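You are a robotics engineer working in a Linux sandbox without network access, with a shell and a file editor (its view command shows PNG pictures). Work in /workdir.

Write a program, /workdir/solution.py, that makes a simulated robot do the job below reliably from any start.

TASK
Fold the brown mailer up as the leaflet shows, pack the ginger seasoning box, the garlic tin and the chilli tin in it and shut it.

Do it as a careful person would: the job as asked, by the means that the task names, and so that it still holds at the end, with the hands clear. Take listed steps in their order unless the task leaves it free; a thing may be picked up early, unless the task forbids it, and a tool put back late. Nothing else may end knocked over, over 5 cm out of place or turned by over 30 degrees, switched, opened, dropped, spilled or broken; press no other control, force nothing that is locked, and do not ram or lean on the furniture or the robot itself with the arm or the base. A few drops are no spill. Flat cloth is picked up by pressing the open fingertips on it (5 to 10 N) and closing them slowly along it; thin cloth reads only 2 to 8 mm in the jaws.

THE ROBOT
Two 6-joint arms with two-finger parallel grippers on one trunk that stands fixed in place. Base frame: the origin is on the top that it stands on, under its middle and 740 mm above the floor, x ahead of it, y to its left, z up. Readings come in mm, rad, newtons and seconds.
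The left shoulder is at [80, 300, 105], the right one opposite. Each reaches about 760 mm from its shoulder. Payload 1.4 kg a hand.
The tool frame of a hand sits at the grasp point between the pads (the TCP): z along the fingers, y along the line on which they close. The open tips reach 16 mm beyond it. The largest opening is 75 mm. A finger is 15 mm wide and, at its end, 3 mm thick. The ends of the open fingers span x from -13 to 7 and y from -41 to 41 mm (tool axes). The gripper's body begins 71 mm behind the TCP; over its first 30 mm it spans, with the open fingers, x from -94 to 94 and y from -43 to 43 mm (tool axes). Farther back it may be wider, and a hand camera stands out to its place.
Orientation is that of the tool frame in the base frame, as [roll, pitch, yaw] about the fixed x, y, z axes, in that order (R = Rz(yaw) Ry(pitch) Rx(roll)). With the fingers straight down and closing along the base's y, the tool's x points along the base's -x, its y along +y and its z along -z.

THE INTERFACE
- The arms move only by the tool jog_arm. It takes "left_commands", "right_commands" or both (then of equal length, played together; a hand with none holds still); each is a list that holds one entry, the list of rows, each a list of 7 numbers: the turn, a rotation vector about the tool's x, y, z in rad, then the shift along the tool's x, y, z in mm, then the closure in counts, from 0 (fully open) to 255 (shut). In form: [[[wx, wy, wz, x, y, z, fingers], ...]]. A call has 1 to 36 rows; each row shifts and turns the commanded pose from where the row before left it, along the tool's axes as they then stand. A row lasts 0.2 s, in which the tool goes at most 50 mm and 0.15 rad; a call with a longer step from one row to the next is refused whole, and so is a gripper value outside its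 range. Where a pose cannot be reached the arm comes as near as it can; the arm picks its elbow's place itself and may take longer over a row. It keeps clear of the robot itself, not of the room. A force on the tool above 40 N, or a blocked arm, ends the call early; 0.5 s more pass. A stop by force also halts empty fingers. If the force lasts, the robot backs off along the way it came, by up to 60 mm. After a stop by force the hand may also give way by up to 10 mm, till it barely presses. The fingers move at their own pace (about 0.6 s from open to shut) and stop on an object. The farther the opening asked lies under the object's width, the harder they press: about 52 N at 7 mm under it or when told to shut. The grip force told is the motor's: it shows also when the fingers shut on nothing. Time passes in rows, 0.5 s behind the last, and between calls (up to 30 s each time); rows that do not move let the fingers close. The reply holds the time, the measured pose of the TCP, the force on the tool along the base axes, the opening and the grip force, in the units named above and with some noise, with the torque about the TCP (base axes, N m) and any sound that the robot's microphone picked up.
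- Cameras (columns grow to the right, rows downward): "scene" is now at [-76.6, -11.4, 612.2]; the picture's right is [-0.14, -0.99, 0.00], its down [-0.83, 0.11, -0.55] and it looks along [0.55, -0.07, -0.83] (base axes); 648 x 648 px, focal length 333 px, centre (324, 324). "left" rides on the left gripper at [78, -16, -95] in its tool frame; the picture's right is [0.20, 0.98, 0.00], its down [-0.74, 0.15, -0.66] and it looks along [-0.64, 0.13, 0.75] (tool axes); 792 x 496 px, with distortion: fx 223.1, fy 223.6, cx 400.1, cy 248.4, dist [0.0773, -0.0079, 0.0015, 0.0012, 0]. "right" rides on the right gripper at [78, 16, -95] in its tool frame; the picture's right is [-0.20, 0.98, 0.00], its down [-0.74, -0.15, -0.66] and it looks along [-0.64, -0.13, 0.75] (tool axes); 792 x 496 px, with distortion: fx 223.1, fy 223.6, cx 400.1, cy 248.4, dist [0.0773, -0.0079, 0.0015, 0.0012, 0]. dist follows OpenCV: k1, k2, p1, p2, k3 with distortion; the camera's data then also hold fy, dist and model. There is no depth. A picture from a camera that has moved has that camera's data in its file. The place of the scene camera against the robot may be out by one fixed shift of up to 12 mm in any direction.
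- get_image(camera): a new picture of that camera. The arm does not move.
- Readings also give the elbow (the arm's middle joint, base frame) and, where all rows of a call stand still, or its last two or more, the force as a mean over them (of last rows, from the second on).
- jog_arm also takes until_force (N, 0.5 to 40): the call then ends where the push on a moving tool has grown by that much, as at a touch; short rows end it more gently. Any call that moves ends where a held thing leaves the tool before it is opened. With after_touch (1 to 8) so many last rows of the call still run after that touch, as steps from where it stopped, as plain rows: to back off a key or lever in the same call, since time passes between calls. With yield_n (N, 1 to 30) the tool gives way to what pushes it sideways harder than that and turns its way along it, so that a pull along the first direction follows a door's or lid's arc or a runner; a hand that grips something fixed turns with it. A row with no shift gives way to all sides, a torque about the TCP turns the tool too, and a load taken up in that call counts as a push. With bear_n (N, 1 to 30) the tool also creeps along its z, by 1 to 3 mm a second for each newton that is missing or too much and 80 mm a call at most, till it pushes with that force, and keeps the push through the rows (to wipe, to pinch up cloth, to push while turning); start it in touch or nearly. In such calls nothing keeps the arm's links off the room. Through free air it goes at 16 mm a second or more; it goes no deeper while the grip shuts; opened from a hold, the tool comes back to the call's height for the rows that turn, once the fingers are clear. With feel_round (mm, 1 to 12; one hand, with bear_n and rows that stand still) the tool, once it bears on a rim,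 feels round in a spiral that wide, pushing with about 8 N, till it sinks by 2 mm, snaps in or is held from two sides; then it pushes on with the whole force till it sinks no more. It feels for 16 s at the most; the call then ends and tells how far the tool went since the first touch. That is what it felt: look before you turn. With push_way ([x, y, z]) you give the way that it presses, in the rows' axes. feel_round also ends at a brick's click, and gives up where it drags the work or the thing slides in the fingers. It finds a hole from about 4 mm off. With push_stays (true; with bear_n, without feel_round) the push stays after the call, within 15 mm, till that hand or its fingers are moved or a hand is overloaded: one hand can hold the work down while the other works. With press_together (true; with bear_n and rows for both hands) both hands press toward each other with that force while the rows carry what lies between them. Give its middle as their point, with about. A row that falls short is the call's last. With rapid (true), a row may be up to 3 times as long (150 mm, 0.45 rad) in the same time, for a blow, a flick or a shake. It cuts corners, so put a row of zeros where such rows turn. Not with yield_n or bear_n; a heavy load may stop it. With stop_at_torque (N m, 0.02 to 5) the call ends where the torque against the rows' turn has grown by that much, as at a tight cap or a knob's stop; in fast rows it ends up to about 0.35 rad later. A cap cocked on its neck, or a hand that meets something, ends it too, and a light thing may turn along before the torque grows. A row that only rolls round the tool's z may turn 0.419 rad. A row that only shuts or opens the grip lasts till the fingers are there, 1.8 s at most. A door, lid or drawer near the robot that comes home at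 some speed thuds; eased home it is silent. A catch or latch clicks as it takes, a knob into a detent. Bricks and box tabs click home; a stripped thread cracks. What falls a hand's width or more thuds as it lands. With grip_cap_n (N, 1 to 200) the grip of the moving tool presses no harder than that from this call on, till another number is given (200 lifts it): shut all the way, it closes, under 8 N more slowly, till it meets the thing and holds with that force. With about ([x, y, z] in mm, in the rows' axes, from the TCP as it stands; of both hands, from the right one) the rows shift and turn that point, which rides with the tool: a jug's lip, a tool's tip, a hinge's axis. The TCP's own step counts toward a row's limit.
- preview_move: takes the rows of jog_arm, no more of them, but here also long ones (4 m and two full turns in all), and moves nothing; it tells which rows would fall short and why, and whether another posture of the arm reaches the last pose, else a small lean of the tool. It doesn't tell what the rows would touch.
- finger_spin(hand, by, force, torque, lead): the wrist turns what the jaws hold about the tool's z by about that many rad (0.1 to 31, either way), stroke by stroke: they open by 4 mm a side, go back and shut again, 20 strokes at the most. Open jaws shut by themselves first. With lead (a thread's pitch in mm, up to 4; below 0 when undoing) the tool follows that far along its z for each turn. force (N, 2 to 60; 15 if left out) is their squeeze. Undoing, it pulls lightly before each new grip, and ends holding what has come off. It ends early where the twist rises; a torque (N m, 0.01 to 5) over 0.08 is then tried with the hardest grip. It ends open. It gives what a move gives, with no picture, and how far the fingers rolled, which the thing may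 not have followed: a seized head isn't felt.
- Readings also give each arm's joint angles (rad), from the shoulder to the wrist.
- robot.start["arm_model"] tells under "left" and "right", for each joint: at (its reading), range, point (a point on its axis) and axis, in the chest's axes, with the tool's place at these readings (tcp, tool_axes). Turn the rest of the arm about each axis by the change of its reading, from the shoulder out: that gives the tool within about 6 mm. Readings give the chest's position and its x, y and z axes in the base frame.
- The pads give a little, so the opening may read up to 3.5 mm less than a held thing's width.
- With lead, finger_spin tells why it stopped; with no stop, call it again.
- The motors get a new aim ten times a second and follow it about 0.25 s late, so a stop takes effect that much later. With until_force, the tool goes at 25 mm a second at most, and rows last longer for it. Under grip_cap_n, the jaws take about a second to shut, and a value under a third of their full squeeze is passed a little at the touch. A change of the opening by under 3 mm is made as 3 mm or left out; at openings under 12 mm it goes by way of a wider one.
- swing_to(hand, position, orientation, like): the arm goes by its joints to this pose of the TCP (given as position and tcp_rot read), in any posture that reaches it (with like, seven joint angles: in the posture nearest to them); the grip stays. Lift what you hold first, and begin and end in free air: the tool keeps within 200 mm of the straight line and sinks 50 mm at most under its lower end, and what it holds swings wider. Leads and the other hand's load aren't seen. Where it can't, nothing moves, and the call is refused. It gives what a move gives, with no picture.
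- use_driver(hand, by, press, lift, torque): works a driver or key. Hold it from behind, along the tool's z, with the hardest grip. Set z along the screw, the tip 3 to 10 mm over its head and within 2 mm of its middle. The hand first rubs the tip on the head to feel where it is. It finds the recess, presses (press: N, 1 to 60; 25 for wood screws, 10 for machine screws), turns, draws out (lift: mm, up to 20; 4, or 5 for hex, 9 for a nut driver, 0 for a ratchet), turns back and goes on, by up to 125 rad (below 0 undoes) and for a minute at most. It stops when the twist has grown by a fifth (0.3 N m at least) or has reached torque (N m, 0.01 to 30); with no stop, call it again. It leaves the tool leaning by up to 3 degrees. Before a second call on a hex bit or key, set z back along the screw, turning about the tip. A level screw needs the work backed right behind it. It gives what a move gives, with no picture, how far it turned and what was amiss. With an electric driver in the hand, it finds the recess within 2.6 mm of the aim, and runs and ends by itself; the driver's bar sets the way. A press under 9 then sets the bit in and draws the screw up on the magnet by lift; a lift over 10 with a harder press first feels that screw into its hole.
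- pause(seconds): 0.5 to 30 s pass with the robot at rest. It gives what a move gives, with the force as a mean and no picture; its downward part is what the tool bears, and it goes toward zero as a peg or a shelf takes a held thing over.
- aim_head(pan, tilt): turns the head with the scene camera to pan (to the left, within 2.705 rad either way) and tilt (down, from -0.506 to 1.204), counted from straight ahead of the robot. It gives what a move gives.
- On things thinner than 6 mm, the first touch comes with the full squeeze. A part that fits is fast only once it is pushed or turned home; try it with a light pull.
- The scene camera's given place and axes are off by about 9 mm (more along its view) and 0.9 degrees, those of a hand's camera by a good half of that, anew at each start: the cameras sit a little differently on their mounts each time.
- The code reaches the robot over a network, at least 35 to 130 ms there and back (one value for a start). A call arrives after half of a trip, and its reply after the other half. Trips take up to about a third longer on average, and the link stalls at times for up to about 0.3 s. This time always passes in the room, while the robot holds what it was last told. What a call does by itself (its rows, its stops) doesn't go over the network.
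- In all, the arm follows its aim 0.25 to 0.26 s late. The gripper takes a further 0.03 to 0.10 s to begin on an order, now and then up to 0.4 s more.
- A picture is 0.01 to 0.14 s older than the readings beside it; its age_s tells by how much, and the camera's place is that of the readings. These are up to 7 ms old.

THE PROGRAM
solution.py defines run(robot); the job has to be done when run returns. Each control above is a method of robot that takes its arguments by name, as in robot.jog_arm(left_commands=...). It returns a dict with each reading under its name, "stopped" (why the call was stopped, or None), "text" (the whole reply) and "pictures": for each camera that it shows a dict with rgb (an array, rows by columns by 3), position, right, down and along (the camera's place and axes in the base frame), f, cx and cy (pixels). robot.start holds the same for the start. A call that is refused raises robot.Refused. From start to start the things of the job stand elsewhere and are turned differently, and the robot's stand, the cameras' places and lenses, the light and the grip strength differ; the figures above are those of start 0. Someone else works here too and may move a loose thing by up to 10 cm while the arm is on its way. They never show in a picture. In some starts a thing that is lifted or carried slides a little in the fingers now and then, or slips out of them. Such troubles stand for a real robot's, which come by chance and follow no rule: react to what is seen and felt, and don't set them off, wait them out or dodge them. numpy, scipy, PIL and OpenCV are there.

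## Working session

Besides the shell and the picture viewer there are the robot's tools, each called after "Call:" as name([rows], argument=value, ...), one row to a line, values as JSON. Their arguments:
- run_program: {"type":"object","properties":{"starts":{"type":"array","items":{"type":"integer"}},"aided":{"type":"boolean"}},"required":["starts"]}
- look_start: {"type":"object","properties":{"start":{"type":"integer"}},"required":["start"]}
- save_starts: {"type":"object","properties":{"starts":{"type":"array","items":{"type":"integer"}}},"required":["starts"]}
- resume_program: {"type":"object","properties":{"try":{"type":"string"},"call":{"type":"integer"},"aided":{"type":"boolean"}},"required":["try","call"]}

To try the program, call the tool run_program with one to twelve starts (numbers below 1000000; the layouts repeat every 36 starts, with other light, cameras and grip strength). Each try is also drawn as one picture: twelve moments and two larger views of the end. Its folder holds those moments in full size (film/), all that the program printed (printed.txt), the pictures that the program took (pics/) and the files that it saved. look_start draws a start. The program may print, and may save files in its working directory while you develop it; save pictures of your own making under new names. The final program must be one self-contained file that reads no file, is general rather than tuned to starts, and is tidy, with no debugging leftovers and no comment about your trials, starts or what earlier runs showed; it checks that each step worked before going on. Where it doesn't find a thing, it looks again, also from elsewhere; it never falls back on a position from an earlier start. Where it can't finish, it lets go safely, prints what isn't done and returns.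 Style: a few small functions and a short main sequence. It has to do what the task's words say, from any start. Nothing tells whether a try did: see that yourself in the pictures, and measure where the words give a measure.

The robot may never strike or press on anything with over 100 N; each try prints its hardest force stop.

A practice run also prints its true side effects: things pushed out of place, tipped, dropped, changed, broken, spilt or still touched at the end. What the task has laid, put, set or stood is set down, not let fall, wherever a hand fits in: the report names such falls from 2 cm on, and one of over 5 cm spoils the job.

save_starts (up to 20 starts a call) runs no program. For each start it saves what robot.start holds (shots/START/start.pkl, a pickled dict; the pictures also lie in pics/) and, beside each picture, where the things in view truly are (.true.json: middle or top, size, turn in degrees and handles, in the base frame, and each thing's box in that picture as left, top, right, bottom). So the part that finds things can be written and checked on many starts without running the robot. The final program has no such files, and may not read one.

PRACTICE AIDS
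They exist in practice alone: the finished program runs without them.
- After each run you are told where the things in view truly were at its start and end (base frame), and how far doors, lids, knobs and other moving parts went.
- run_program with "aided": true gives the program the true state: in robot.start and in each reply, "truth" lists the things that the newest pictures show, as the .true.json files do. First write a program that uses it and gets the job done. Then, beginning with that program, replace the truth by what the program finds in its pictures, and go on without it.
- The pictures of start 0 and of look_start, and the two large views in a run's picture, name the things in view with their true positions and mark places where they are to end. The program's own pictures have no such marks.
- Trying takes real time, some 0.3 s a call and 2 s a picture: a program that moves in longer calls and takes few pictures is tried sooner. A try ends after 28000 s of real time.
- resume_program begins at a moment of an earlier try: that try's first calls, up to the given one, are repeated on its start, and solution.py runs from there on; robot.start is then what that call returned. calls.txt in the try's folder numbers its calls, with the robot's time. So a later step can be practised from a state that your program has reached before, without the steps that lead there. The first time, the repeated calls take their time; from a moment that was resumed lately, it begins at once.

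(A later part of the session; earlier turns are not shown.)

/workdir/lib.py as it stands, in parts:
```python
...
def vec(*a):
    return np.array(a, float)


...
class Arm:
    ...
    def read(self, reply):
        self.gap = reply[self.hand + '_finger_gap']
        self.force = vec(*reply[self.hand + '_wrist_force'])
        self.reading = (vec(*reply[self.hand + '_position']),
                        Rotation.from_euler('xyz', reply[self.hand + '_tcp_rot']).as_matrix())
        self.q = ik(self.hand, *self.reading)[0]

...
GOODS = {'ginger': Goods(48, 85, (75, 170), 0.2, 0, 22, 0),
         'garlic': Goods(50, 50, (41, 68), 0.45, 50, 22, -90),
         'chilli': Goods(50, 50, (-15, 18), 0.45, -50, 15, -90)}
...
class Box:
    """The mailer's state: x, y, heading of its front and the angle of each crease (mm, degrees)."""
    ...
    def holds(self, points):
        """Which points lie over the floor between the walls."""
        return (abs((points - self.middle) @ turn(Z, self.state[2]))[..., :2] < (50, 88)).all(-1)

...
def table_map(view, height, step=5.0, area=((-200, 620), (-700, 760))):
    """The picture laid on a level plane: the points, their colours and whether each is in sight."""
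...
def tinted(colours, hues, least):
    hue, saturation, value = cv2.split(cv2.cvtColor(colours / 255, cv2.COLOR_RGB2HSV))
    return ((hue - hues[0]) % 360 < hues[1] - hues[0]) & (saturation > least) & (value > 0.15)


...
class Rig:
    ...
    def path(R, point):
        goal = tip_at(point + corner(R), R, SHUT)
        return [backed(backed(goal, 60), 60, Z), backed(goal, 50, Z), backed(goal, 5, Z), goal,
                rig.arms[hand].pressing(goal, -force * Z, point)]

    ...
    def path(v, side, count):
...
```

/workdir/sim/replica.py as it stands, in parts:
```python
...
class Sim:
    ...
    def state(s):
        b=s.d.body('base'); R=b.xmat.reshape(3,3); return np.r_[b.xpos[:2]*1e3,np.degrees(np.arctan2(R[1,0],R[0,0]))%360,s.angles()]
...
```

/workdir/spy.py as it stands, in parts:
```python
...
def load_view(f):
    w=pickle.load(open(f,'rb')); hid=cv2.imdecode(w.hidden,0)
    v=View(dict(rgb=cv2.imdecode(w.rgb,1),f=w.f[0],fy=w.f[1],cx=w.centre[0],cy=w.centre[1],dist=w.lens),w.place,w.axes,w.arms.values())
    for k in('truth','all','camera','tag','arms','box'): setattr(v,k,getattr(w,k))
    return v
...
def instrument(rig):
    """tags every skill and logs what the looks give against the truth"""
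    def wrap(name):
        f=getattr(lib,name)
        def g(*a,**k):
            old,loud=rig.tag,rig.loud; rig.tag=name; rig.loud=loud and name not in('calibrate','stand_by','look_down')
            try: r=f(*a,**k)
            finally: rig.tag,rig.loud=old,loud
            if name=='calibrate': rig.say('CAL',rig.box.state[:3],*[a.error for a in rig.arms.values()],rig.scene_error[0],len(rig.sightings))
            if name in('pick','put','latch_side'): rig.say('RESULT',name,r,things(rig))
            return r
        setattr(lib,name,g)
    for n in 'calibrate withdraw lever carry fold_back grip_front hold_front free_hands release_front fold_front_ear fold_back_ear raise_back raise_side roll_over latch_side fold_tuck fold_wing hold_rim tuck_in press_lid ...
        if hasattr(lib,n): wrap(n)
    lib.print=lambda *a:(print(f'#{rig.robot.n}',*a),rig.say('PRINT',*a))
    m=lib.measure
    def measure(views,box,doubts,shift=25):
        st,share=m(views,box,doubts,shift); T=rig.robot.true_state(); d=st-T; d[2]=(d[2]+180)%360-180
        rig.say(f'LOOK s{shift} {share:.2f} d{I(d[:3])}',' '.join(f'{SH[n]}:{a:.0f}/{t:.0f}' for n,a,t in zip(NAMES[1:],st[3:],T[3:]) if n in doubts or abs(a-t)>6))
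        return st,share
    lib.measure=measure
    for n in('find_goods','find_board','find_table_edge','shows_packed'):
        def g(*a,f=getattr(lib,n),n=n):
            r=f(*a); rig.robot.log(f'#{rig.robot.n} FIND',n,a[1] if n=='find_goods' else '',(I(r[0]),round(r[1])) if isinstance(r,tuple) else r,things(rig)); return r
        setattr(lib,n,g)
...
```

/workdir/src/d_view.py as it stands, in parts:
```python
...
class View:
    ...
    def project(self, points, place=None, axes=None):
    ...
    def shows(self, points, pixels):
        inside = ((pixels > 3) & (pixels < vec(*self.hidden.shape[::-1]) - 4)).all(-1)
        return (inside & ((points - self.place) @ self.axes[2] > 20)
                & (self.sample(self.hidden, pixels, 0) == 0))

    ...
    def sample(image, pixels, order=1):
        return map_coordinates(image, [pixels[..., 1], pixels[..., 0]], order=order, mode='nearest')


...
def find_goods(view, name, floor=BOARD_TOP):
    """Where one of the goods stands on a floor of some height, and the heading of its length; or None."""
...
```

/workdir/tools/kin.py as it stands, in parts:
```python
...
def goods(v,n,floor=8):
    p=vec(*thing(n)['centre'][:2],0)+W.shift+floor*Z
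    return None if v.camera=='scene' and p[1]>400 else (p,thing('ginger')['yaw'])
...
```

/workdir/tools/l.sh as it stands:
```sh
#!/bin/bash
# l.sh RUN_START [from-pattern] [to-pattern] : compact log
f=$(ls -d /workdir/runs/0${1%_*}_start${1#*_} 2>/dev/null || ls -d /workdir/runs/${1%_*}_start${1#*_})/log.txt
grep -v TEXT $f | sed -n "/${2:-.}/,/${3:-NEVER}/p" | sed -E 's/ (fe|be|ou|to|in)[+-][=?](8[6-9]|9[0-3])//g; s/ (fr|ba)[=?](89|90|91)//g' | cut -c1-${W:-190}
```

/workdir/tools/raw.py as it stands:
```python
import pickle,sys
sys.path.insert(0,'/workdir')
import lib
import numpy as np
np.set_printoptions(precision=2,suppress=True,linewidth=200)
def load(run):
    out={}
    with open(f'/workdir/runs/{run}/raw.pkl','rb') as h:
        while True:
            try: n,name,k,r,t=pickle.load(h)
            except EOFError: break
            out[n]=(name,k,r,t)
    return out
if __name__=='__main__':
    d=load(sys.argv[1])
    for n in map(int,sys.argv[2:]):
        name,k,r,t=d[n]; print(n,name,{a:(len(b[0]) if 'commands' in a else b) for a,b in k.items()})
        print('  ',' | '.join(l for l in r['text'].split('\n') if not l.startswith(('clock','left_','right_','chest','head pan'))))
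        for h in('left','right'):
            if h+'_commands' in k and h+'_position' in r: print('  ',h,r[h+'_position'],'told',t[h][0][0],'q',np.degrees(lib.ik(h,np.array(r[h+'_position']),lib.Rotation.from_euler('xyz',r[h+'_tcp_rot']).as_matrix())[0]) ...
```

View /workdir/out/a.png

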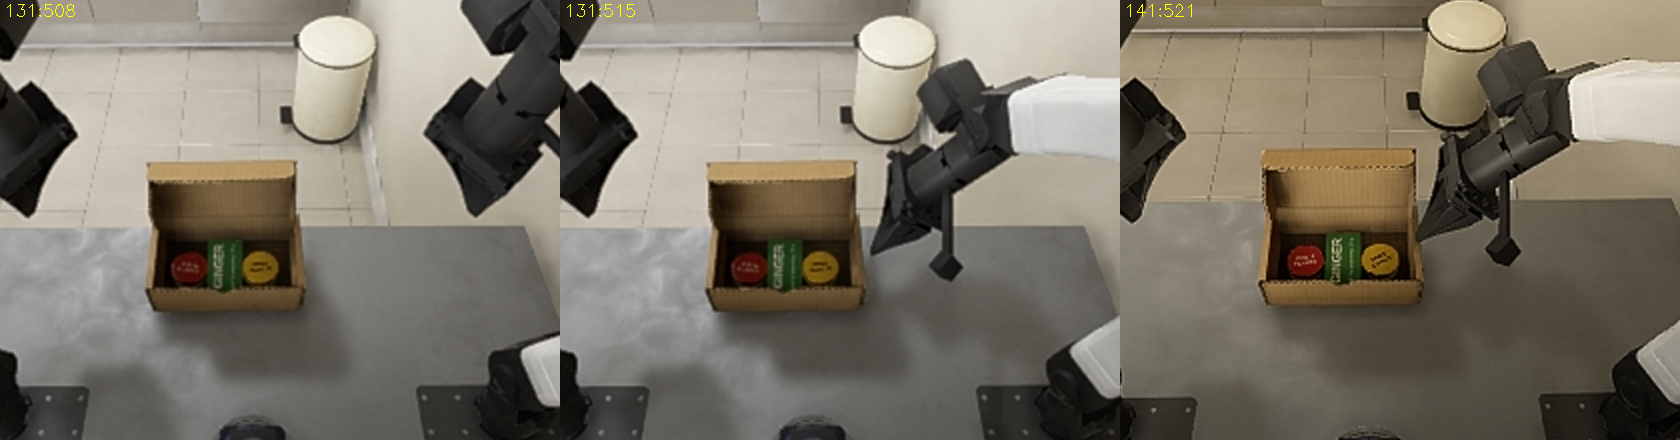

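```bash
cd /workdir && python3 - <<'E'
import glob,re,numpy as np
good=[];bad=[]
for f in sorted(glob.glob('runs/053*/log.txt')):
    st='';
    for l in open(f):
        m=re.search(r'MARK (\w+)',l)
        if m: st=m[1]
        m=re.match(r'#(\d+) t=\d+ LOOK s(\d+) ([\d.]+) d\(([-\d]+),([-\d]+),([-\d]+)\)(.*?)\|',l)
        if m:
            e=np.hypot(int(m[4]),int(m[5])); 
            big=[x for x in re.findall(r'(fr|ba|li|ou.):(-?\d+)/(-?\d+)',m[7]) if abs(int(x[1])-int(x[2]))>12]
            (bad if (e>9 and st not in('lay_out',)) or big else good).append((float(m[3]),f[14:17],st,m[1],m[2],round(e),big))
print(len(good),np.percentile([g[0] for g in good],(0,1,5,25,50)))
print(*sorted(good)[:12],sep='\n'); print(len(bad)); print(*sorted(bad)[::-1][:14],sep='\n')
E
W=150 tools/l.sh 53_131 '#532' 'FAILED' | grep -v LOOK | head -24
```

```text
480 [0.56   0.5979 0.65   0.77   0.85  ]
(0.56, '108', 'lay_out', '289', '120', 4, [])
(0.56, '108', 'lay_out', '291', '25', 4, [])
(0.57, '108', 'lay_out', '270', '25', 3, [])
(0.58, '108', 'lay_out', '274', '25', 3, [])
(0.59, '108', 'lay_out', '227', '120', 2, [])
(0.6, '108', 'lay_out', '225', '25', 2, [])
(0.6, '108', 'lay_out', '287', '25', 4, [])
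(0.61, '108', 'fold_ears_left', '457', '25', 1, [])
(0.61, '108', 'lay_out', '229', '25', 2, [])
(0.62, '108', 'fold_ears_left', '458', '120', 1, [])
(0.62, '108', 'pack_ginger', '624', '25', 3, [])
(0.62, '108', 'pack_ginger', '625', '120', 3, [])
83
(0.75, '141', 'fold_flaps_right', '467', '25', 2, [('fr', '103', '89')])
(0.72, '108', 'roll_side_right', '556', '25', 2, [('li', '37', '-3')])
(0.71, '108', 'roll_side_left', '506', '120', 1, [('li', '35', '-2')])
(0.71, '108', 'roll_side_left', '504', '25', 1, [('li', '36', '-2')])
(0.71, '108', 'roll_side_left', '494', '25', 1, [('li', '37', '-3')])
(0.7, '108', 'roll_side_right', '568', '120', 2, [('li', '35', '-2')])
(0.68, '108', 'roll_side_right', '566', '25', 2, [('li', '36', '-2')])
(0.65, '131', 'shut', '558', '25', 45, [('li', '37', '3')])
(0.64, '108', 'pack_ginger', '626', '25', 3, [('li', '36', '-4')])
(0.62, '108', 'raise_back_wall', '384', '120', 1, [('ba', '32', '97')])
(0.62, '108', 'pack_ginger', '646', '120', 3, [('li', '33', '-4')])
(0.6, '139', 'shut', '578', '25', 65, [('fr', '66', '90'), ('li', '104', '4')])
(0.6, '131', 'shut', '556', '25', 53, [('ba', '75', '91'), ('li', '55', '3')])
(0.6, '108', 'pack_ginger', '645', '25', 2, [('li', '33', '-4')])
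#532 t=831 PRINT Trouble at shut - the mailer does not look as it should | T(171,20,2)192 li=3 tu=69 wi+=93 wi-=92
#534 withdraw R(260,-108,107) e(2,-1,0) F(0,0,-2) g20  | T(171,20,2)192 li=3 tu=69 wi+=93 wi-=92
#537 free_hands L(308,300,290) e(-3,0,1) F(0,0,-2) g75 R(312,-299,291) e(0,1,3) F(0,0,-2) g75  | T(171,20,2)192 li=3 tu=69 wi+=93 wi-=92
#540 t=840 PRINT Trouble at shut - the mailer does not look as it should | T(171,20,2)192 li=3 tu=69 wi+=93 wi-=92
#542 withdraw R(277,-301,350) e(2,-2,-2) F(-1,0,-2) g75  | T(171,20,2)192 li=3 tu=69 wi+=93 wi-=92
#545 free_hands L(314,299,292) e(2,-1,3) F(1,1,2) g75 R(306,-304,288) e(-5,-4,-1) F(0,0,2) g75  | T(171,20,2)192 li=3 tu=69 wi+=93 wi-=92
#551 hold_rim R(244,-109,166) e(-1,-5,-4) F(0,0,1) g0  | T(171,20,2)192 li=3 tu=69 wi+=93 wi-=92
#552 hold_rim R(233,-69,68) e(-6,-5,-3) F(0,0,0) g0  | T(171,20,2)192 li=3 tu=69 wi+=93 wi-=92
#553 hold_rim R(238,-66,68) e(-1,-2,-3) F(-2,-1,-1) g0  | T(171,20,2)192 li=3 tu=69 wi+=93 wi-=92
#554 hold_rim R(240,-65,69) e(1,-1,-1) F(-1,-1,-2) g0  | T(171,20,2)192 li=3 tu=69 wi+=93 wi-=92
#555 hold_rim R(243,-79,46) e(0,0,0) F(-1,0,0) g0  | T(171,20,2)192 li=3 tu=69 wi+=93 wi-=92
#561 tuck_in L(229,32,210) e(7,2,1) F(-2,1,-2) g67  | T(171,20,2)192 li=3 tu=69 wi+=93 wi-=92
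#562 tuck_in L(225,31,166) e(4,0,2) F(0,0,1) g67  | T(172,20,2)192 li=4 tu=74 wi+=93 wi-=92
#563 tuck_in L(223,30,165) e(2,-1,1) F(2,0,2) g67  | T(172,20,2)192 li=4 tu=74 wi+=93 wi-=92
#564 tuck_in L(223,30,165) e(2,-1,1) F(0,1,1) g67  | T(172,20,2)192 li=5 tu=75 wi+=93 wi-=92
#565 tuck_in L(222,29,165) e(1,-1,1) F(-2,0,-1) g67  | T(172,20,2)192 li=5 tu=75 wi+=93 wi-=92
#570 tuck_in L(204,8,99) e(54,-24,44) F(-2,4,9) g68 STOP stopped in row 12 (left hand): the force on the tool passed  | T(167,14,30)184 t31 ba=87 li=5
#571 tuck_in L(158,18,144) e(0,0,1) F(-1,1,-2) g71  | T(146,22,2)184 t1 li=16 tu=69 wi+=93 wi-=92
#582 t=896 PRINT Trouble at shut - the mailer does not look as it should | T(214,321,49)235 t26 li=28 tu=84 wi+=92 wi-=92
#584 withdraw R(253,-104,111) e(1,2,0) F(0,-1,-1) g20  | T(214,320,49)235 t26 li=28 tu=84 wi+=92 wi-=92
#587 free_hands L(306,293,284) e(-5,-6,-4) F(0,0,0) g75 R(310,-302,287) e(-1,-2,-1) F(0,1,-1) g75  | T(221,323,2)234 li=12 tu=76 wi+=92 wi-=92
#590 t=907 PRINT Trouble at shut - the mailer does not look as it should | T(221,323,2)234 li=12 tu=76 wi+=92 wi-=92
#592 withdraw R(276,-302,349) e(1,0,1) F(-1,0,-2) g75  | T(221,323,2)234 li=12 tu=76 wi+=92 wi-=92
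#595 free_hands L(312,301,291) e(0,1,2) F(1,0,2) g75 R(308,-301,288) e(-3,-1,-1) F(-1,-1,2) g75  | T(221,323,2)234 li=12 tu=76 wi+=92 wi-=92
```

```bash
cd /workdir && W=175 tools/l.sh 53_108 'MARK pack_ginger' '#664' | grep -v "LOOK" | sed 's/| T.*//' | head -30; echo; W=175 tools/l.sh 53_139 'MARK pack_garlic' 'Trouble' | sed 's/| T.*//' | tail -12; echo;  W=175 tools/l.sh 53_112 'RESULT put.*ga(2[0-9][0-9],-' '#429' | sed -E 's/(\| T[^ ]*).*/\1/' | head -24
```

```text
#600 t=848 MARK pack_ginger 
#601 release_front L(221,11,131) e(2,-3,1) F(-1,2,-2) g40  
#611 FIND find_goods ginger ('(388,311,8)', 102) gi(392,308,17)103 ga(304,287,17)104 ch(217,265,17)104 B(305,287,4)104
#614 pick L(385,316,87) e(-2,1,1) F(-1,0,-1) g75  
#615 FIND find_goods ginger ('(392,311,8)', 103) gi(392,308,17)103 ga(304,287,17)104 ch(217,265,17)104 B(305,287,4)104
#618 pick L(390,314,87) e(-1,-1,1) F(-2,0,-1) g75  
#619 pick L(390,314,40) e(-1,-1,3) F(1,1,0) g75  
#620 pick L(391,314,38) e(-1,-1,0) F(0,1,1) g75  
#621 pick L(390,314,15) e(-1,-1,0) F(-1,1,1) g75  
#622 pick L(391,314,15) e(-1,-1,-1) F(-1,0,1) g46  
#623 pick L(392,315,42) e(1,0,-1) F(1,0,-2) g46  
#623 t=875 RESULT pick None gi(394,308,43)103 ga(304,287,17)104 ch(217,265,17)104 B(305,287,4)104 
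#628 put L(267,140,45) e(-3,0,0) F(1,-1,0) g46  
#632 put L(274,-36,87) e(1,-1,-1) F(-2,2,-2) g0  
#633 put L(272,-34,62) e(0,2,-3) F(1,-1,1) g0  
#634 put L(274,-38,66) e(1,-2,0) F(-1,3,-2) g0  
#635 put L(274,-37,66) e(1,-2,0) F(0,1,0) g0  
#636 put L(273,-36,64) e(0,-1,-1) F(0,0,0) g0  
#636 t=890 PRINT Trouble at pack ginger - the ginger is not in the hand 
#638 withdraw L(255,-38,129) e(1,-2,-3) F(0,0,0) g20  
#644 free_hands L(310,301,293) e(-1,1,4) F(1,1,2) g75 R(309,-301,289) e(-2,-1,1) F(0,0,0) g74  
#651 FIND find_goods ginger None gi(271,86,9)-179 ga(304,287,17)104 ch(217,265,17)104 B(305,287,4)104
#652 FIND find_goods ginger ('(264,88,8)', 3) gi(271,86,9)-179 ga(304,287,17)104 ch(217,265,17)104 B(305,287,4)104
#652 t=902 PRINT Trouble at pack ginger - the left arm finds no way to reach the place 
#654 withdraw R(278,-300,351) e(3,2,0) F(-1,0,-1) g74  
#657 free_hands L(308,301,288) e(-3,1,-1) F(0,0,-1) g75 R(311,-300,291) e(0,1,2) F(0,0,1) g74  
#664 FIND find_goods ginger ('(263,98,8)', 180) gi(271,86,9)-179 ga(304,287,17)104 ch(217,265,17)104 B(305,287,4)104

#388 pick L(80,533,85) e(0,0,-1) F(0,2,1) g74  
#389 FIND find_goods garlic ('(82,537,8)', 90) gi(273,1,12)0 ga(85,533,17)116 ch(4,493,17)116 B(85,533,4)116
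#392 pick L(82,533,84) e(0,0,-1) F(0,1,-1) g74  
#393 pick L(84,534,38) e(2,1,0) F(0,0,0) g74  
#394 pick L(83,533,36) e(1,0,-1) F(1,3,1) g74  
#395 pick L(82,534,37) e(1,1,0) F(0,0,0) g74  
#396 pick L(83,528,19) e(1,-5,3) F(-6,-8,27) g74  
#397 pick L(84,528,17) e(2,-5,1) F(-7,-10,33) g74  
#398 pick L(85,529,16) e(3,-4,1) F(-9,-10,37) g74  
#401 pick L(86,532,21) e(4,-1,5) F(-3,-4,16) g74 STOP stopped in row 2 (left hand): the force on the tool passed i 
#402 pick L(88,534,22) e(2,2,1) F(0,-1,0) g31  
#402 t=672 PRINT Trouble at pack garlic - the garlic is not in the hand 

#397 t=661 RESULT put None gi(280,3,12)0 ga(280,-48,12)-25 ch(140,521,17)127 B(213,575,4)127 | T(278,1,2)181
#402 t=665 LOOK s25 0.84 d(3,-1,0) fe+:96/90 fe-:83/90 in-:97/90 | T(278,1,2)181
#402 FIND shows_packed  False gi(280,3,12)0 ga(280,-48,12)-25 ch(140,521,17)127 B(213,575,4)127
#403 FIND shows_packed  False gi(280,3,12)0 ga(280,-48,12)-25 ch(140,521,17)127 B(213,575,4)127
#403 t=665 PRINT Trouble at pack garlic - the garlic does not show in the box | T(278,1,2)181
#406 free_hands L(308,301,289) e(-3,1,0) F(0,0,0) g75 R(310,-301,290) e(-1,-1,2) F(0,1,-2) g75  | T(278,1,2)181
#407 t=669 LOOK s25 0.83 d(3,-1,0) fr:90/90 fe+:96/90 fe-:83/90 in-:97/90 | T(278,1,2)181
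#411 FIND find_goods garlic None gi(280,3,12)0 ga(280,-48,12)-25 ch(140,521,17)127 B(213,575,4)127
#412 FIND find_goods garlic ('(283,-49,8)', 156) gi(280,3,12)0 ga(280,-48,12)-25 ch(140,521,17)127 B(213,575,4)127
#417 pick L(277,-44,81) e(-4,2,-5) F(-1,3,0) g75  | T(202,-221,2)195
#418 FIND find_goods garlic None gi(209,-211,12)12 ga(220,-270,12)-15 ch(140,521,17)127 B(213,575,4)127
#418 t=681 PRINT Trouble at pack garlic - the garlic is not where it was | T(202,-221,2)195
#420 withdraw L(269,-31,150) e(1,-2,1) F(0,0,-1) g75  | T(202,-221,2)196
#422 withdraw R(266,-302,344) e(5,0,2) F(0,1,-2) g75  | T(202,-221,2)196
#426 free_hands L(304,298,292) e(-7,-2,3) F(1,0,2) g75 R(311,-301,289) e(0,-1,0) F(0,-1,0) g75  | T(202,-221,2)196
#427 t=690 LOOK s25 0.11 d(74,190,-12) fr:97/90 fe+:96/90 fe-:83/90 in-:97/90 | T(202,-221,2)196
#428 t=690 LOOK s120 0.17 d(140,100,-43) fr:105/90 fe+:96/90 fe-:83/90 in-:97/90 | T(202,-221,2)196
#429 t=690 LOOK s25 0.12 d(54,199,-11) fr:56/90 ba:106/91 li:31/-5 fe+:96/90 fe-:83/90 in-:97/90 | T(202,-221,2)196
```

```bash
cd /workdir && python3 tools/raw.py runs/053_start108 628 629 630 631 632 2>&1 | cut -c1-260 | head -30; grep -A3 -E "^#628" runs/053_start108/log.txt | cut -c1-250; grep -c "left the tool" runs/053*/log.txt | tr '\n' ' '; grep -E "^#(38[5-9]|39[0-6]|40[2-9]|41[0-9]) " runs/053_start139/log.txt | grep -E "FIND" | cut -c1-150; python3 tools/v.py -k 0.7 -n 3 53_139:389,410 53_108:651
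```

```text
Traceback (most recent call last):
  File "/workdir/tools/raw.py", line 15, in <module>
    d=load(sys.argv[1])
  File "/workdir/tools/raw.py", line 8, in load
    with open(f'/workdir/runs/{run}/raw.pkl','rb') as h:
         ~~~~^^^^^^^^^^^^^^^^^^^^^^^^^^^^^^^^^^^^^
FileNotFoundError: [Errno 2] No such file or directory: '/workdir/runs/runs/053_start108/raw.pkl'
#628 put L(267,140,45) e(-3,0,0) F(1,-1,0) g46  | T(277,-38,2)181 fr=89 ba=89 li=-4 fe+?90 be+?90 ou+?90 to+=90 in+?90 fe-?90 be-=90 ou-=90 to-=90 in-=89 wi-=-6
#632 put L(274,-36,87) e(1,-1,-1) F(-2,2,-2) g0  | T(277,-38,2)181 fr=89 ba=89 li=-4 fe+=90 be+?90 ou+=90 to+=90 in+=90 fe-?90 be-=90 ou-=90 to-=90 in-=89 wi-?-6
#633 put L(272,-34,62) e(0,2,-3) F(1,-1,1) g0  | T(277,-38,2)181 fr=89 ba=89 li=-4 fe+=90 be+?90 ou+=90 to+=90 in+=90 fe-?90 be-=90 ou-=90 to-=90 in-=89 wi-?-6
#634 put L(274,-38,66) e(1,-2,0) F(-1,3,-2) g0  | T(277,-38,2)181 fr=89 ba=89 li=-4 fe+=90 be+?90 ou+=90 to+=90 in+=90 fe-?90 be-=90 ou-=90 to-=90 in-=89 wi-?-6
runs/053_start108/log.txt:0 runs/053_start111/log.txt:0 runs/053_start112/log.txt:0 runs/053_start115/log.txt:0 runs/053_start122/log.txt:0 runs/053_start124/log.txt:0 runs/053_start127/log.txt:0 runs/053_start131/log.txt:0 runs/053_start135/log.txt:0 runs/053_start139/log.txt:0 runs/053_start141/log.txt:0 runs/053_start142/log.txt:0 #385 FIND find_goods garlic ('(80,537,8)', 90) gi(273,1,12)0 ga(85,533,17)116 ch(4,493,17)116 B(85,533,4)116
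#389 FIND find_goods garlic ('(82,537,8)', 90) gi(273,1,12)0 ga(85,533,17)116 ch(4,493,17)116 B(85,533,4)116
#412 FIND find_goods garlic ('(129,560,8)', 90) gi(273,1,12)0 ga(132,557,17)109 ch(4,494,17)116 B(85,533,4)116
#416 FIND find_goods garlic ('(130,560,8)', 90) gi(273,1,12)0 ga(132,557,17)109 ch(4,494,17)116 B(85,533,4)116Traceback (most recent call last):
  File "/workdir/tools/v.py", line 16, in <module>
    v=load_view(f'{d[0]}/v/{int(c):04d}.pkl'); v.rgb=(255*(v.rgb/255)**gamma).astype(np.uint8); st={'n':None,'t':v.truth,'b':v.box.state if v.box else None}[ov]
  File "/workdir/spy.py", line 63, in load_view
    w=pickle.load(open(f,'rb')); hid=cv2.imdecode(w.hidden,0)
                  ~~~~^^^^^^^^
FileNotFoundError: [Errno 2] No such file or directory: '/workdir/runs/053_start139/v/0410.pkl'
```

```bash
cd /workdir && python3 tools/raw.py 053_start108 629 632 2>&1 | cut -c1-300 | head -12; python3 - <<'E'
import pickle
def calls(d):
    f=open(d+'/raw.pkl','rb')
    while True:
        try: yield pickle.load(f)
        except EOFError: return
for n,name,k,r,_ in calls('runs/053_start108'):
    if n==629: print(len(k['left_commands'][0]),r['text'][-600:])
for n,name,k,r,_ in calls('runs/053_start139'):
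    if 388<=n<=403: print(n,name,[(t['centre'],t['tilt']) for t in r.get('truth') or [] if 'garlic' in t['name']],end='; ')
import glob
for d in sorted(glob.glob('runs/053*')):
    print(d[-3:],[n for n,name,k,r,_ in calls(d) if 'left the tool' in r['text'] or 'slid' in r['text'] or 'thud' in r['text']],end=' ')
E
python3 tools/v.py -k 0.7 -n 3 53_139:389,416 53_108:651
```

```text
629 jog_arm {'left_commands': 9}
   left joints allow a turn about the tool's z of: [3.142, -1.047] | stops so far: 1, the hardest at 43 N | stopped in row 7 (left hand): the held thing left the tool; the commanded pose is now the measured one
   left [256.2, 25.4, 109.2] told [260.11 -48.1  105.74] q [ 56.7   5.7 101.8  57.5 106.9  56.1] aim [ 62.1  20.8  83.2  62.8 107.5  61.8] F [-0.5, 1.0, -1.1] [0.01, -0.01, -0.04]
632 jog_arm {'left_commands': 2, 'right_commands': 2}
   left joints allow a turn about the tool's z of: [3.316, -0.873] | right joints allow a turn about the tool's z of: [3.142, -1.396] | stops so far: 1, the hardest at 43 N
   left [260.6, -49.6, 106.7] told [260.11 -48.1  105.74] q [ 62.   21.   83.3  62.3 107.3  61.5] aim [ 62.1  20.8  83.2  62.8 107.5  61.8] F [-1.9, 2.3, -1.5] [-0.04, 0.01, 0.01]
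   right [240.3, -307.3, 170.8] told [ 238.38 -306.91  170.95] q [ -1.  -22.1 110.7  80.   81.3 -42.4] aim [ -1.1 -21.7 110.5  80.7  81.  -42.7] F [-0.4, -0.6, -2.6] [0.03, -0.04, 0.02]
9 ht_tcp_rot: [-3.112, 0.256, -2.407]
right_wrist_force: [-0.3, 0.8, 0.6]
right_wrist_torque: [0.0, -0.01, 0.0]
right_finger_gap: 0.0
right_gripper_force: 37.6
right_joint angles: [-0.028, -0.398, 0.0, 1.944, 1.388, 1.417, -0.742]
right_elbow: [-22.0, -297.9, 348.2]
left joints allow a turn about the tool's z of: [3.142, -1.047]
chest position: [-0.0, -0.0, 105.0]
chest axes: [[1.0, 0.0, 0.0], [0.0, 1.0, 0.0], [0.0, 0.0, 1.0]]
head pan, tilt: [-0.002, 1.016]
stops so far: 1, the hardest at 43 N
stopped in row 7 (left hand): the held thing left the tool; the commanded pose is now the measured one
388 jog_arm [([85.0, 533.0, 17.0], 0)]; 389 get_image [([85.0, 533.0, 17.0], 0)]; 390 preview_move [([85.0, 533.0, 17.0], 0)]; 391 preview_move [([85.0, 533.0, 17.0], 0)]; 392 jog_arm [([85.0, 533.0, 17.0], 0)]; 393 jog_arm [([133.0, 549.0, 17.0], 0)]; 394 jog_arm [([133.0, 549.0, 17.0], 0)]; 395 jog_arm [([133.0, 549.0, 17.0], 0)]; 396 jog_arm [([134.0, 549.0, 16.0], 1)]; 397 jog_arm [([135.0, 550.0, 16.0], 1)]; 398 jog_arm [([136.0, 552.0, 16.0], 1)]; 399 jog_arm [([137.0, 553.0, 17.0], 1)]; 400 swing_to [([137.0, 553.0, 17.0], 0)]; 401 swing_to [([137.0, 553.0, 17.0], 0)]; 402 jog_arm [([131.0, 556.0, 17.0], 0)]; 403 preview_move [([131.0, 556.0, 17.0], 0)]; 108 [629] 111 [] 112 [] 115 [478] 122 [] 124 [] 127 [] 131 [] 135 [] 139 [530] 141 [] 142 [] 
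```

View /workdir/out/a.png

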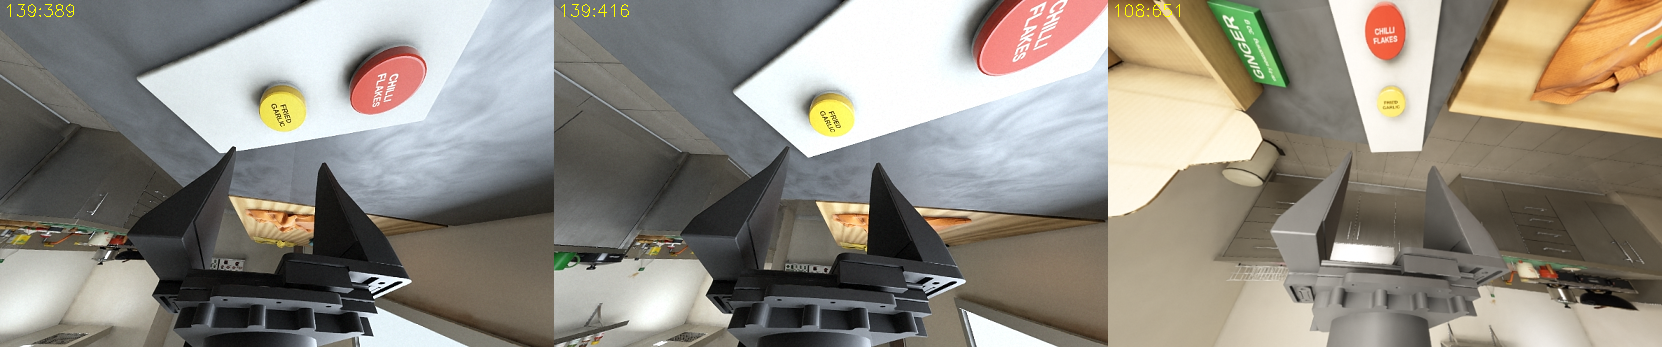

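```bash
cd /workdir && cat > /tmp/gcol.py <<'E'
import sys; sys.path.insert(0,'/workdir')
from spy import *
import glob
def hsv(c): return cv2.cvtColor(np.float32(c).reshape(1,-1,3)/255,cv2.COLOR_RGB2HSV)[0]
def samp(v,P):
    px=v.project(P); ok=v.shows(P,px)
    return np.stack([v.sample(np.float32(v.rgb[...,i]),px[ok]) for i in range(3)],-1)
g=np.array([(x,y,0) for x in range(-16,17,4) for y in range(-16,17,4)],float)
for d,ns in (('053_start108',range(60,100)),('053_start142',range(30,70)),('053_start112',(398,403,411,412))):
    for f in sorted(glob.glob(f'/workdir/runs/{d}/v/*.pkl')):
        if int(f[-8:-4]) not in ns: continue
        v=load_view(f)
        ga=[t for k,t in v.all.items() if 'garlic' in k]
        if not ga: continue
        c=samp(v,vec(*ga[0]['centre'][:2],ga[0]['centre'][2]+8)+g)
        if len(c)<30: continue
        print(d[-3:],f[-8:-4],v.camera,v.tag,np.median(c,0),np.median(hsv(c)*(1,100,100),axis=0),'all',np.median(v.rgb.reshape(-1,3),0),find_goods(v,'garlic'))
E
python3 /tmp/gcol.py | cut -c1-170 | awk '!s[$1 $3]++ || s[$1 $3]<4'
```

```text
108 0066 right calibrate [214.9 206.4 130. ] [51.5 40.  84.3] all [104.  93.  72.] (array([233.8,  95.6,   8. ]), 86.98721313476562)
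108 0069 scene calibrate [242.3 231.4 133.7] [52.8 45.5 95. ] all [114. 106.  90.] None
108 0070 scene calibrate [243.8 233.5 135.7] [52.7 44.7 95.6] all [114. 106.  90.] None
108 0071 scene make_room [245.1 233.8 132.8] [53.2 46.2 96.1] all [114. 106.  90.] None
108 0084 left look_down [254.9 254.7 163.3] [ 60.  36. 100.] all [151. 142. 125.] None
108 0088 left look_down [254.8 249.  151.7] [56.6 40.4 99.9] all [122. 117. 107.] None
142 0039 scene calibrate [254.5 253.5 192.7] [58.7 24.4 99.8] all [131. 117.  90.] None
142 0040 scene calibrate [254.8 253.5 193.5] [58.8 24.1 99.9] all [131. 117.  90.] None
142 0041 scene make_room [254.9 252.8 193.3] [ 58.5  24.2 100. ] all [131. 117.  90.] None
142 0046 left look_down [234.  230.8 178.1] [55.8 23.9 91.8] all [129. 124. 105.] None
142 0050 left look_down [247.  243.  175.4] [55.7 29.3 96.9] all [143. 135. 116.] None
142 0054 left look_down [243.4 240.5 186.3] [56.5 24.  95.4] all [150. 141. 113.] None
112 0398 left pack_garlic [75.9 54.1  8.1] [40.1 89.8 29.8] all [59. 52. 39.] None
112 0403 scene pack_garlic [73.5 53.5 11.2] [40.4 85.7 28.8] all [97. 96. 90.] (array([282., -47.,   8.]), 180.0)
112 0412 scene pack_garlic [80.7 59.3 13.2] [40.6 84.2 31.7] all [93. 93. 87.] (array([282.9, -49.2,   8. ]), 156.03750610351562)
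```

```bash
cd /workdir && cat > /tmp/gdata.py <<'E'
import sys; sys.path.insert(0,'/workdir')
from spy import *
import glob
D=[]
for d in sorted(glob.glob('/workdir/runs/05[03]_start*')+glob.glob('/workdir/runs/048_start*')):
    seen=0
    for f in sorted(glob.glob(d+'/v/*.pkl')):
        w=pickle.load(open(f,'rb'))
        if not (w.tag in('make_room','look_down','pick','drag_board') or w.tag.startswith('pack')): continue
        if w.camera=='scene':
            seen+=w.tag=='make_room'
            if w.tag=='make_room' and seen>1: continue
        elif d[-3:] in('108','142') and int(f[-8:-4])>100 and int(f[-8:-4])<220: continue
        v=load_view(f); T={}
        for n in GOODS:
            t=[t for k,t in v.all.items() if n in k]
            if t: T[n]=t[0]
        st=v.truth; box=Box(*st[:3]); box.state[:]=st
        points,colours,vis=table_map(v,20,2.0,((-80,470),(-400,760)))
        D.append(dict(id=d[-12:].replace('_start','_')+':'+f[-8:-4],cam=v.camera,tag=v.tag,T=T,col=np.uint8(colours),vis=vis,box=box))
pickle.dump(D,open('/tmp/gdata.pkl','wb')); print(len(D))
E
python3 /tmp/gdata.py
cat > /tmp/geval.py <<'E'
import sys; sys.path.insert(0,'/workdir')
from lib import *
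import pickle
D=pickle.load(open('/tmp/gdata.pkl','rb'))
x,y=np.meshgrid(np.arange(-80,470,2.),np.arange(-400,760,2.),indexing='ij'); points=np.dstack([x,y,0*x+20])
def old(colours,seen,name):
    g=GOODS[name]; return blobs([tinted(colours,g.hues,g.saturation)],seen,g)
def blobs(masks,seen,goods,shape=0):
    found=[]; edge=cv2.dilate(np.uint8(~seen), np.ones((3, 3)))
    for m in masks:
        mask = cv2.morphologyEx(np.uint8(m & seen), cv2.MORPH_CLOSE, np.ones((7, 7)))
        for contour in cv2.findContours(mask, cv2.RETR_EXTERNAL, cv2.CHAIN_APPROX_NONE)[0]:
            hull = cv2.convexHull(contour)[:, 0]
            if len(hull) > 3 and edge[hull[:, 1], hull[:, 0]].mean() < 0.1:
                flat = np.float32(points[hull[:, 1], hull[:, 0], :2])
                middle, sides, angle = cv2.minAreaRect(flat)
                misfit = abs(vec(*sorted(sides)) - 3 - (goods.width, goods.length)).max()
                fill=4*cv2.contourArea(contour)/max(sides[0]*sides[1],1)
                found.append((misfit+shape*abs(fill-(0.79 if goods.width==goods.length else .93)), *middle, angle + 90 * (sides[1] > sides[0]),fill))
    return min(found) if found and min(found)[0]<14 else None
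TONES={'ginger':(82,190),'garlic':(53.5,82),'chilli':(-10,31)}
def new(colours,seen,name):
    h,s,v=cv2.split(cv2.cvtColor(colours/255,cv2.COLOR_RGB2HSV)); a,b=TONES[name]
    m=((h+20*s-a)%360<b-a)&(v>.12)
    return blobs([m&(s>t) for t in(.17,.25,.35,.5)],seen,GOODS[name],40)
for f in (old,new):
  for name in GOODS:
    n=ok=0; err=[]; miss=[]; false=[]
    for d in D:
        t=d['T'].get(name); r=f(np.float32(d['col']),d['vis'],name)
        c=vec(*t['centre']) if t else vec(9e3,0,0)
        near=np.linalg.norm(points[...,:2]-c[:2],axis=-1)<(50 if name=='ginger' else 34)
        vis=near.sum()>800 and d['vis'][near].all() and c[2]<20 and not d['box'].holds(c)
        if r and np.hypot(r[1]-c[0],r[2]-c[1])>15:
            if t and c[2]<20: false.append(f"{d['id']}{d['cam'][0]}({r[1]:.0f},{r[2]:.0f})m{r[0]:.0f}")
        elif vis and not r: miss.append(d['id']+d['cam'][0])
        elif vis and d['tag']=='pick': err.append(np.hypot(r[1]-c[0],r[2]-c[1]))
        n+=vis
    print(f.__name__,name,n,'miss',len(miss),*miss[:5],'false',len(false),*false[:5],'err',np.percentile(err,(50,90,100)).round(1))
E
python3 /tmp/geval.py
```

```text
349
old ginger 144 miss 3 /048_42:0072s /048_53:0068s 053_112:0041s false 8 /048_52:0080l(208,171)m9 /050_75:0053l(-3,616)m7 053_111:0046l(-2,617)m12 053_111:0053l(-3,616)m8 053_122:0430l(276,-23)m8 err [ 5.2  9.2 10.8]
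old garlic 185 miss 17 /048_69:0361l /050_93:0041s /050_98:0046l /050_98:0057l 053_108:0071s false 6 /048_42:0468l(311,-31)m11 /050_75:0046l(87,601)m2 053_115:0448l(290,-15)m3 053_124:0453l(256,-66)m11 053_127:0348l(153,555)m3 err [ 5.5 10.2 15. ]
old chilli 177 miss 7 /048_63:0410l 053_115:0354l 053_122:0420l 053_127:0352l 053_131:0342l false 5 053_127:0348l(65,582)m3 053_127:0380l(65,582)m3 053_127:0384l(64,582)m7 053_127:0417l(65,582)m4 053_127:0421l(63,578)m3 err [ 6.3 10.  11.2]
new ginger 144 miss 12 /048_39:0045l /048_39:0049l /048_42:0072s /048_53:0068s /048_53:0094l false 6 /048_52:0080l(208,172)m5 /050_75:0053l(-2,616)m7 053_111:0046l(-1,617)m11 053_122:0430l(276,-22)m12 053_124:0421l(267,-10)m10 err [5.  7.8 9.7]
new garlic 185 miss 0 false 4 /050_75:0046l(87,600)m3 053_122:0459s(435,90)m14 053_124:0453l(262,-67)m4 053_127:0380l(153,555)m3 err [ 5.7 10.  15. ]
new chilli 177 miss 3 053_122:0420l 053_127:0352l 053_141:0351l false 5 053_127:0348l(65,582)m4 053_127:0380l(64,582)m3 053_127:0384l(65,582)m7 053_127:0417l(64,582)m3 053_127:0421l(64,578)m3 err [ 6.3 10.  11.3]
```

```bash
cd /workdir && python3 - <<'E'
import re
s=open('/tmp/geval.py').read()
s=s.replace("for f in (old,new):","for f,TONES['ginger'],W in ((new,(82,190),40),(new,(72,190),40),(new,(72,190),25),(new,(66,190),25)):").replace("GOODS[name],40)","GOODS[name],W)").replace("for name in GOODS:\n    n=","for name in (GOODS if W==25 and TONES['ginger'][0]==72 else ['ginger']):\n    n=").replace("(0.79 if goods.width==goods.length else .93)","0.81").replace("shape*abs(fill-0.81)","shape*max(0.8-fill,0)")
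open('/tmp/geval2.py','w').write(s)
E
python3 /tmp/geval2.py | cut -c1-260
```

```text
new ginger 144 miss 8 /048_39:0045l /048_42:0072s /048_53:0068s /048_53:0094l /050_75:0046l false 6 /048_52:0080l(208,171)m5 053_111:0046l(-1,617)m11 053_122:0430l(276,-22)m9 053_122:0464l(277,-21)m11 053_124:0421l(267,-10)m9 err [ 5.   8.7 10.9]
new ginger 144 miss 8 /048_39:0045l /048_42:0072s /048_53:0068s /048_53:0094l /050_75:0046l false 6 /048_52:0080l(208,171)m5 053_111:0046l(-1,617)m11 053_122:0430l(276,-21)m11 053_122:0464l(277,-21)m11 053_124:0421l(267,-10)m12 err [ 5.   8.7 10.9]
new ginger 144 miss 6 /048_39:0045l /048_42:0072s /048_53:0068s /048_53:0094l /050_75:0046l false 6 /048_52:0080l(208,171)m5 053_111:0046l(-1,617)m11 053_122:0430l(276,-21)m11 053_122:0464l(277,-21)m11 053_124:0421l(267,-10)m12 err [ 5.   8.7 10.9]
new garlic 185 miss 0 false 5 /050_75:0046l(87,600)m3 053_122:0459s(435,90)m11 053_124:0453l(262,-67)m3 053_127:0348l(153,555)m3 053_127:0380l(153,555)m3 err [ 5.7 10.  15. ]
new chilli 177 miss 3 053_122:0420l 053_127:0352l 053_141:0351l false 5 053_127:0348l(65,582)m3 053_127:0380l(64,582)m3 053_127:0384l(65,582)m7 053_127:0417l(64,582)m3 053_127:0421l(64,578)m3 err [ 6.3 10.  11.3]
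new ginger 144 miss 6 /048_39:0045l /048_42:0072s /048_53:0068s /048_53:0094l /050_75:0046l false 5 /048_52:0080l(208,171)m5 053_111:0046l(-1,617)m11 053_122:0430l(276,-21)m11 053_122:0464l(277,-22)m13 053_124:0421l(274,4)m12 err [ 5.   8.7 10.9]
```

```bash
cd /workdir && W=130 tools/l.sh 53_108 'MARK raise_back' '#460' | grep -E "LOOK" | cut -d'|' -f1 | head -14; sed -n 1,14p tools/v.py | cut -c1-200 | head -8; python3 tools/v.py -o b -c 130 150 520 460 -k 1.6 -n 3 53_108:289,457,624 2>&1 | tail -1
```

```text
#382 t=482 LOOK s25 0.67 d(-1,-1,0) ba:90/97 li:-4/-2 be+:-13/-12 be-:-15/-12 wi-:1/-6 
#384 t=482 LOOK s120 0.62 d(-1,-1,0) ba:32/97 li:10/-2 be+:-12/-12 be-:-18/-12 wi-:1/-6 
#386 t=482 LOOK s25 0.69 d(-1,-1,0) fr:54/54 ba:90/97 li:-4/-2 be+:-13/-12 be-:-14/-12 wi-:1/-6 
#395 t=507 LOOK s25 0.69 d(0,0,-1)  
#396 t=507 LOOK s120 0.70 d(0,0,-1)  
#397 t=507 LOOK s25 0.69 d(0,0,0) fr:77/78 ba:87/83 li:-9/-2 
#407 t=520 LOOK s25 0.72 d(0,1,0) fe+:-3/12 
#409 t=520 LOOK s120 0.70 d(0,1,0) fe+:-2/12 
#411 t=520 LOOK s25 0.74 d(0,1,0) fr:76/75 ba:81/80 li:-4/-3 fe+:-1/12 
#422 t=545 LOOK s25 0.69 d(0,1,1) fe+:86/86 
#424 t=545 LOOK s120 0.70 d(0,1,0) fe+:86/86 
#426 t=545 LOOK s25 0.71 d(0,1,0) fr:76/75 ba:81/79 li:-5/-3 fe+:86/86 
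#437 t=574 LOOK s25 0.75 d(0,2,0) ba:73/72 be+:87/90 
#439 t=574 LOOK s120 0.73 d(0,2,0) ba:73/72 be+:87/90 
"""v.py [-c x0 y0 x1 y1] [-k scale] [-n cols] [-o t|b|n overlay] run_start:call ..."""
import sys,os,glob; sys.path.insert(0,'/workdir'); os.makedirs('/tmp/x',exist_ok=True); os.chdir('/tmp/x')
from spy import *
from PIL import Image
a=sys.argv[1:]; crop=None; k=1; cols=2; ov='n'; ims=[]; gamma=1
while a:
    x=a.pop(0)
    if x=='-c': crop=[int(a.pop(0)) for _ in range(4)]
```

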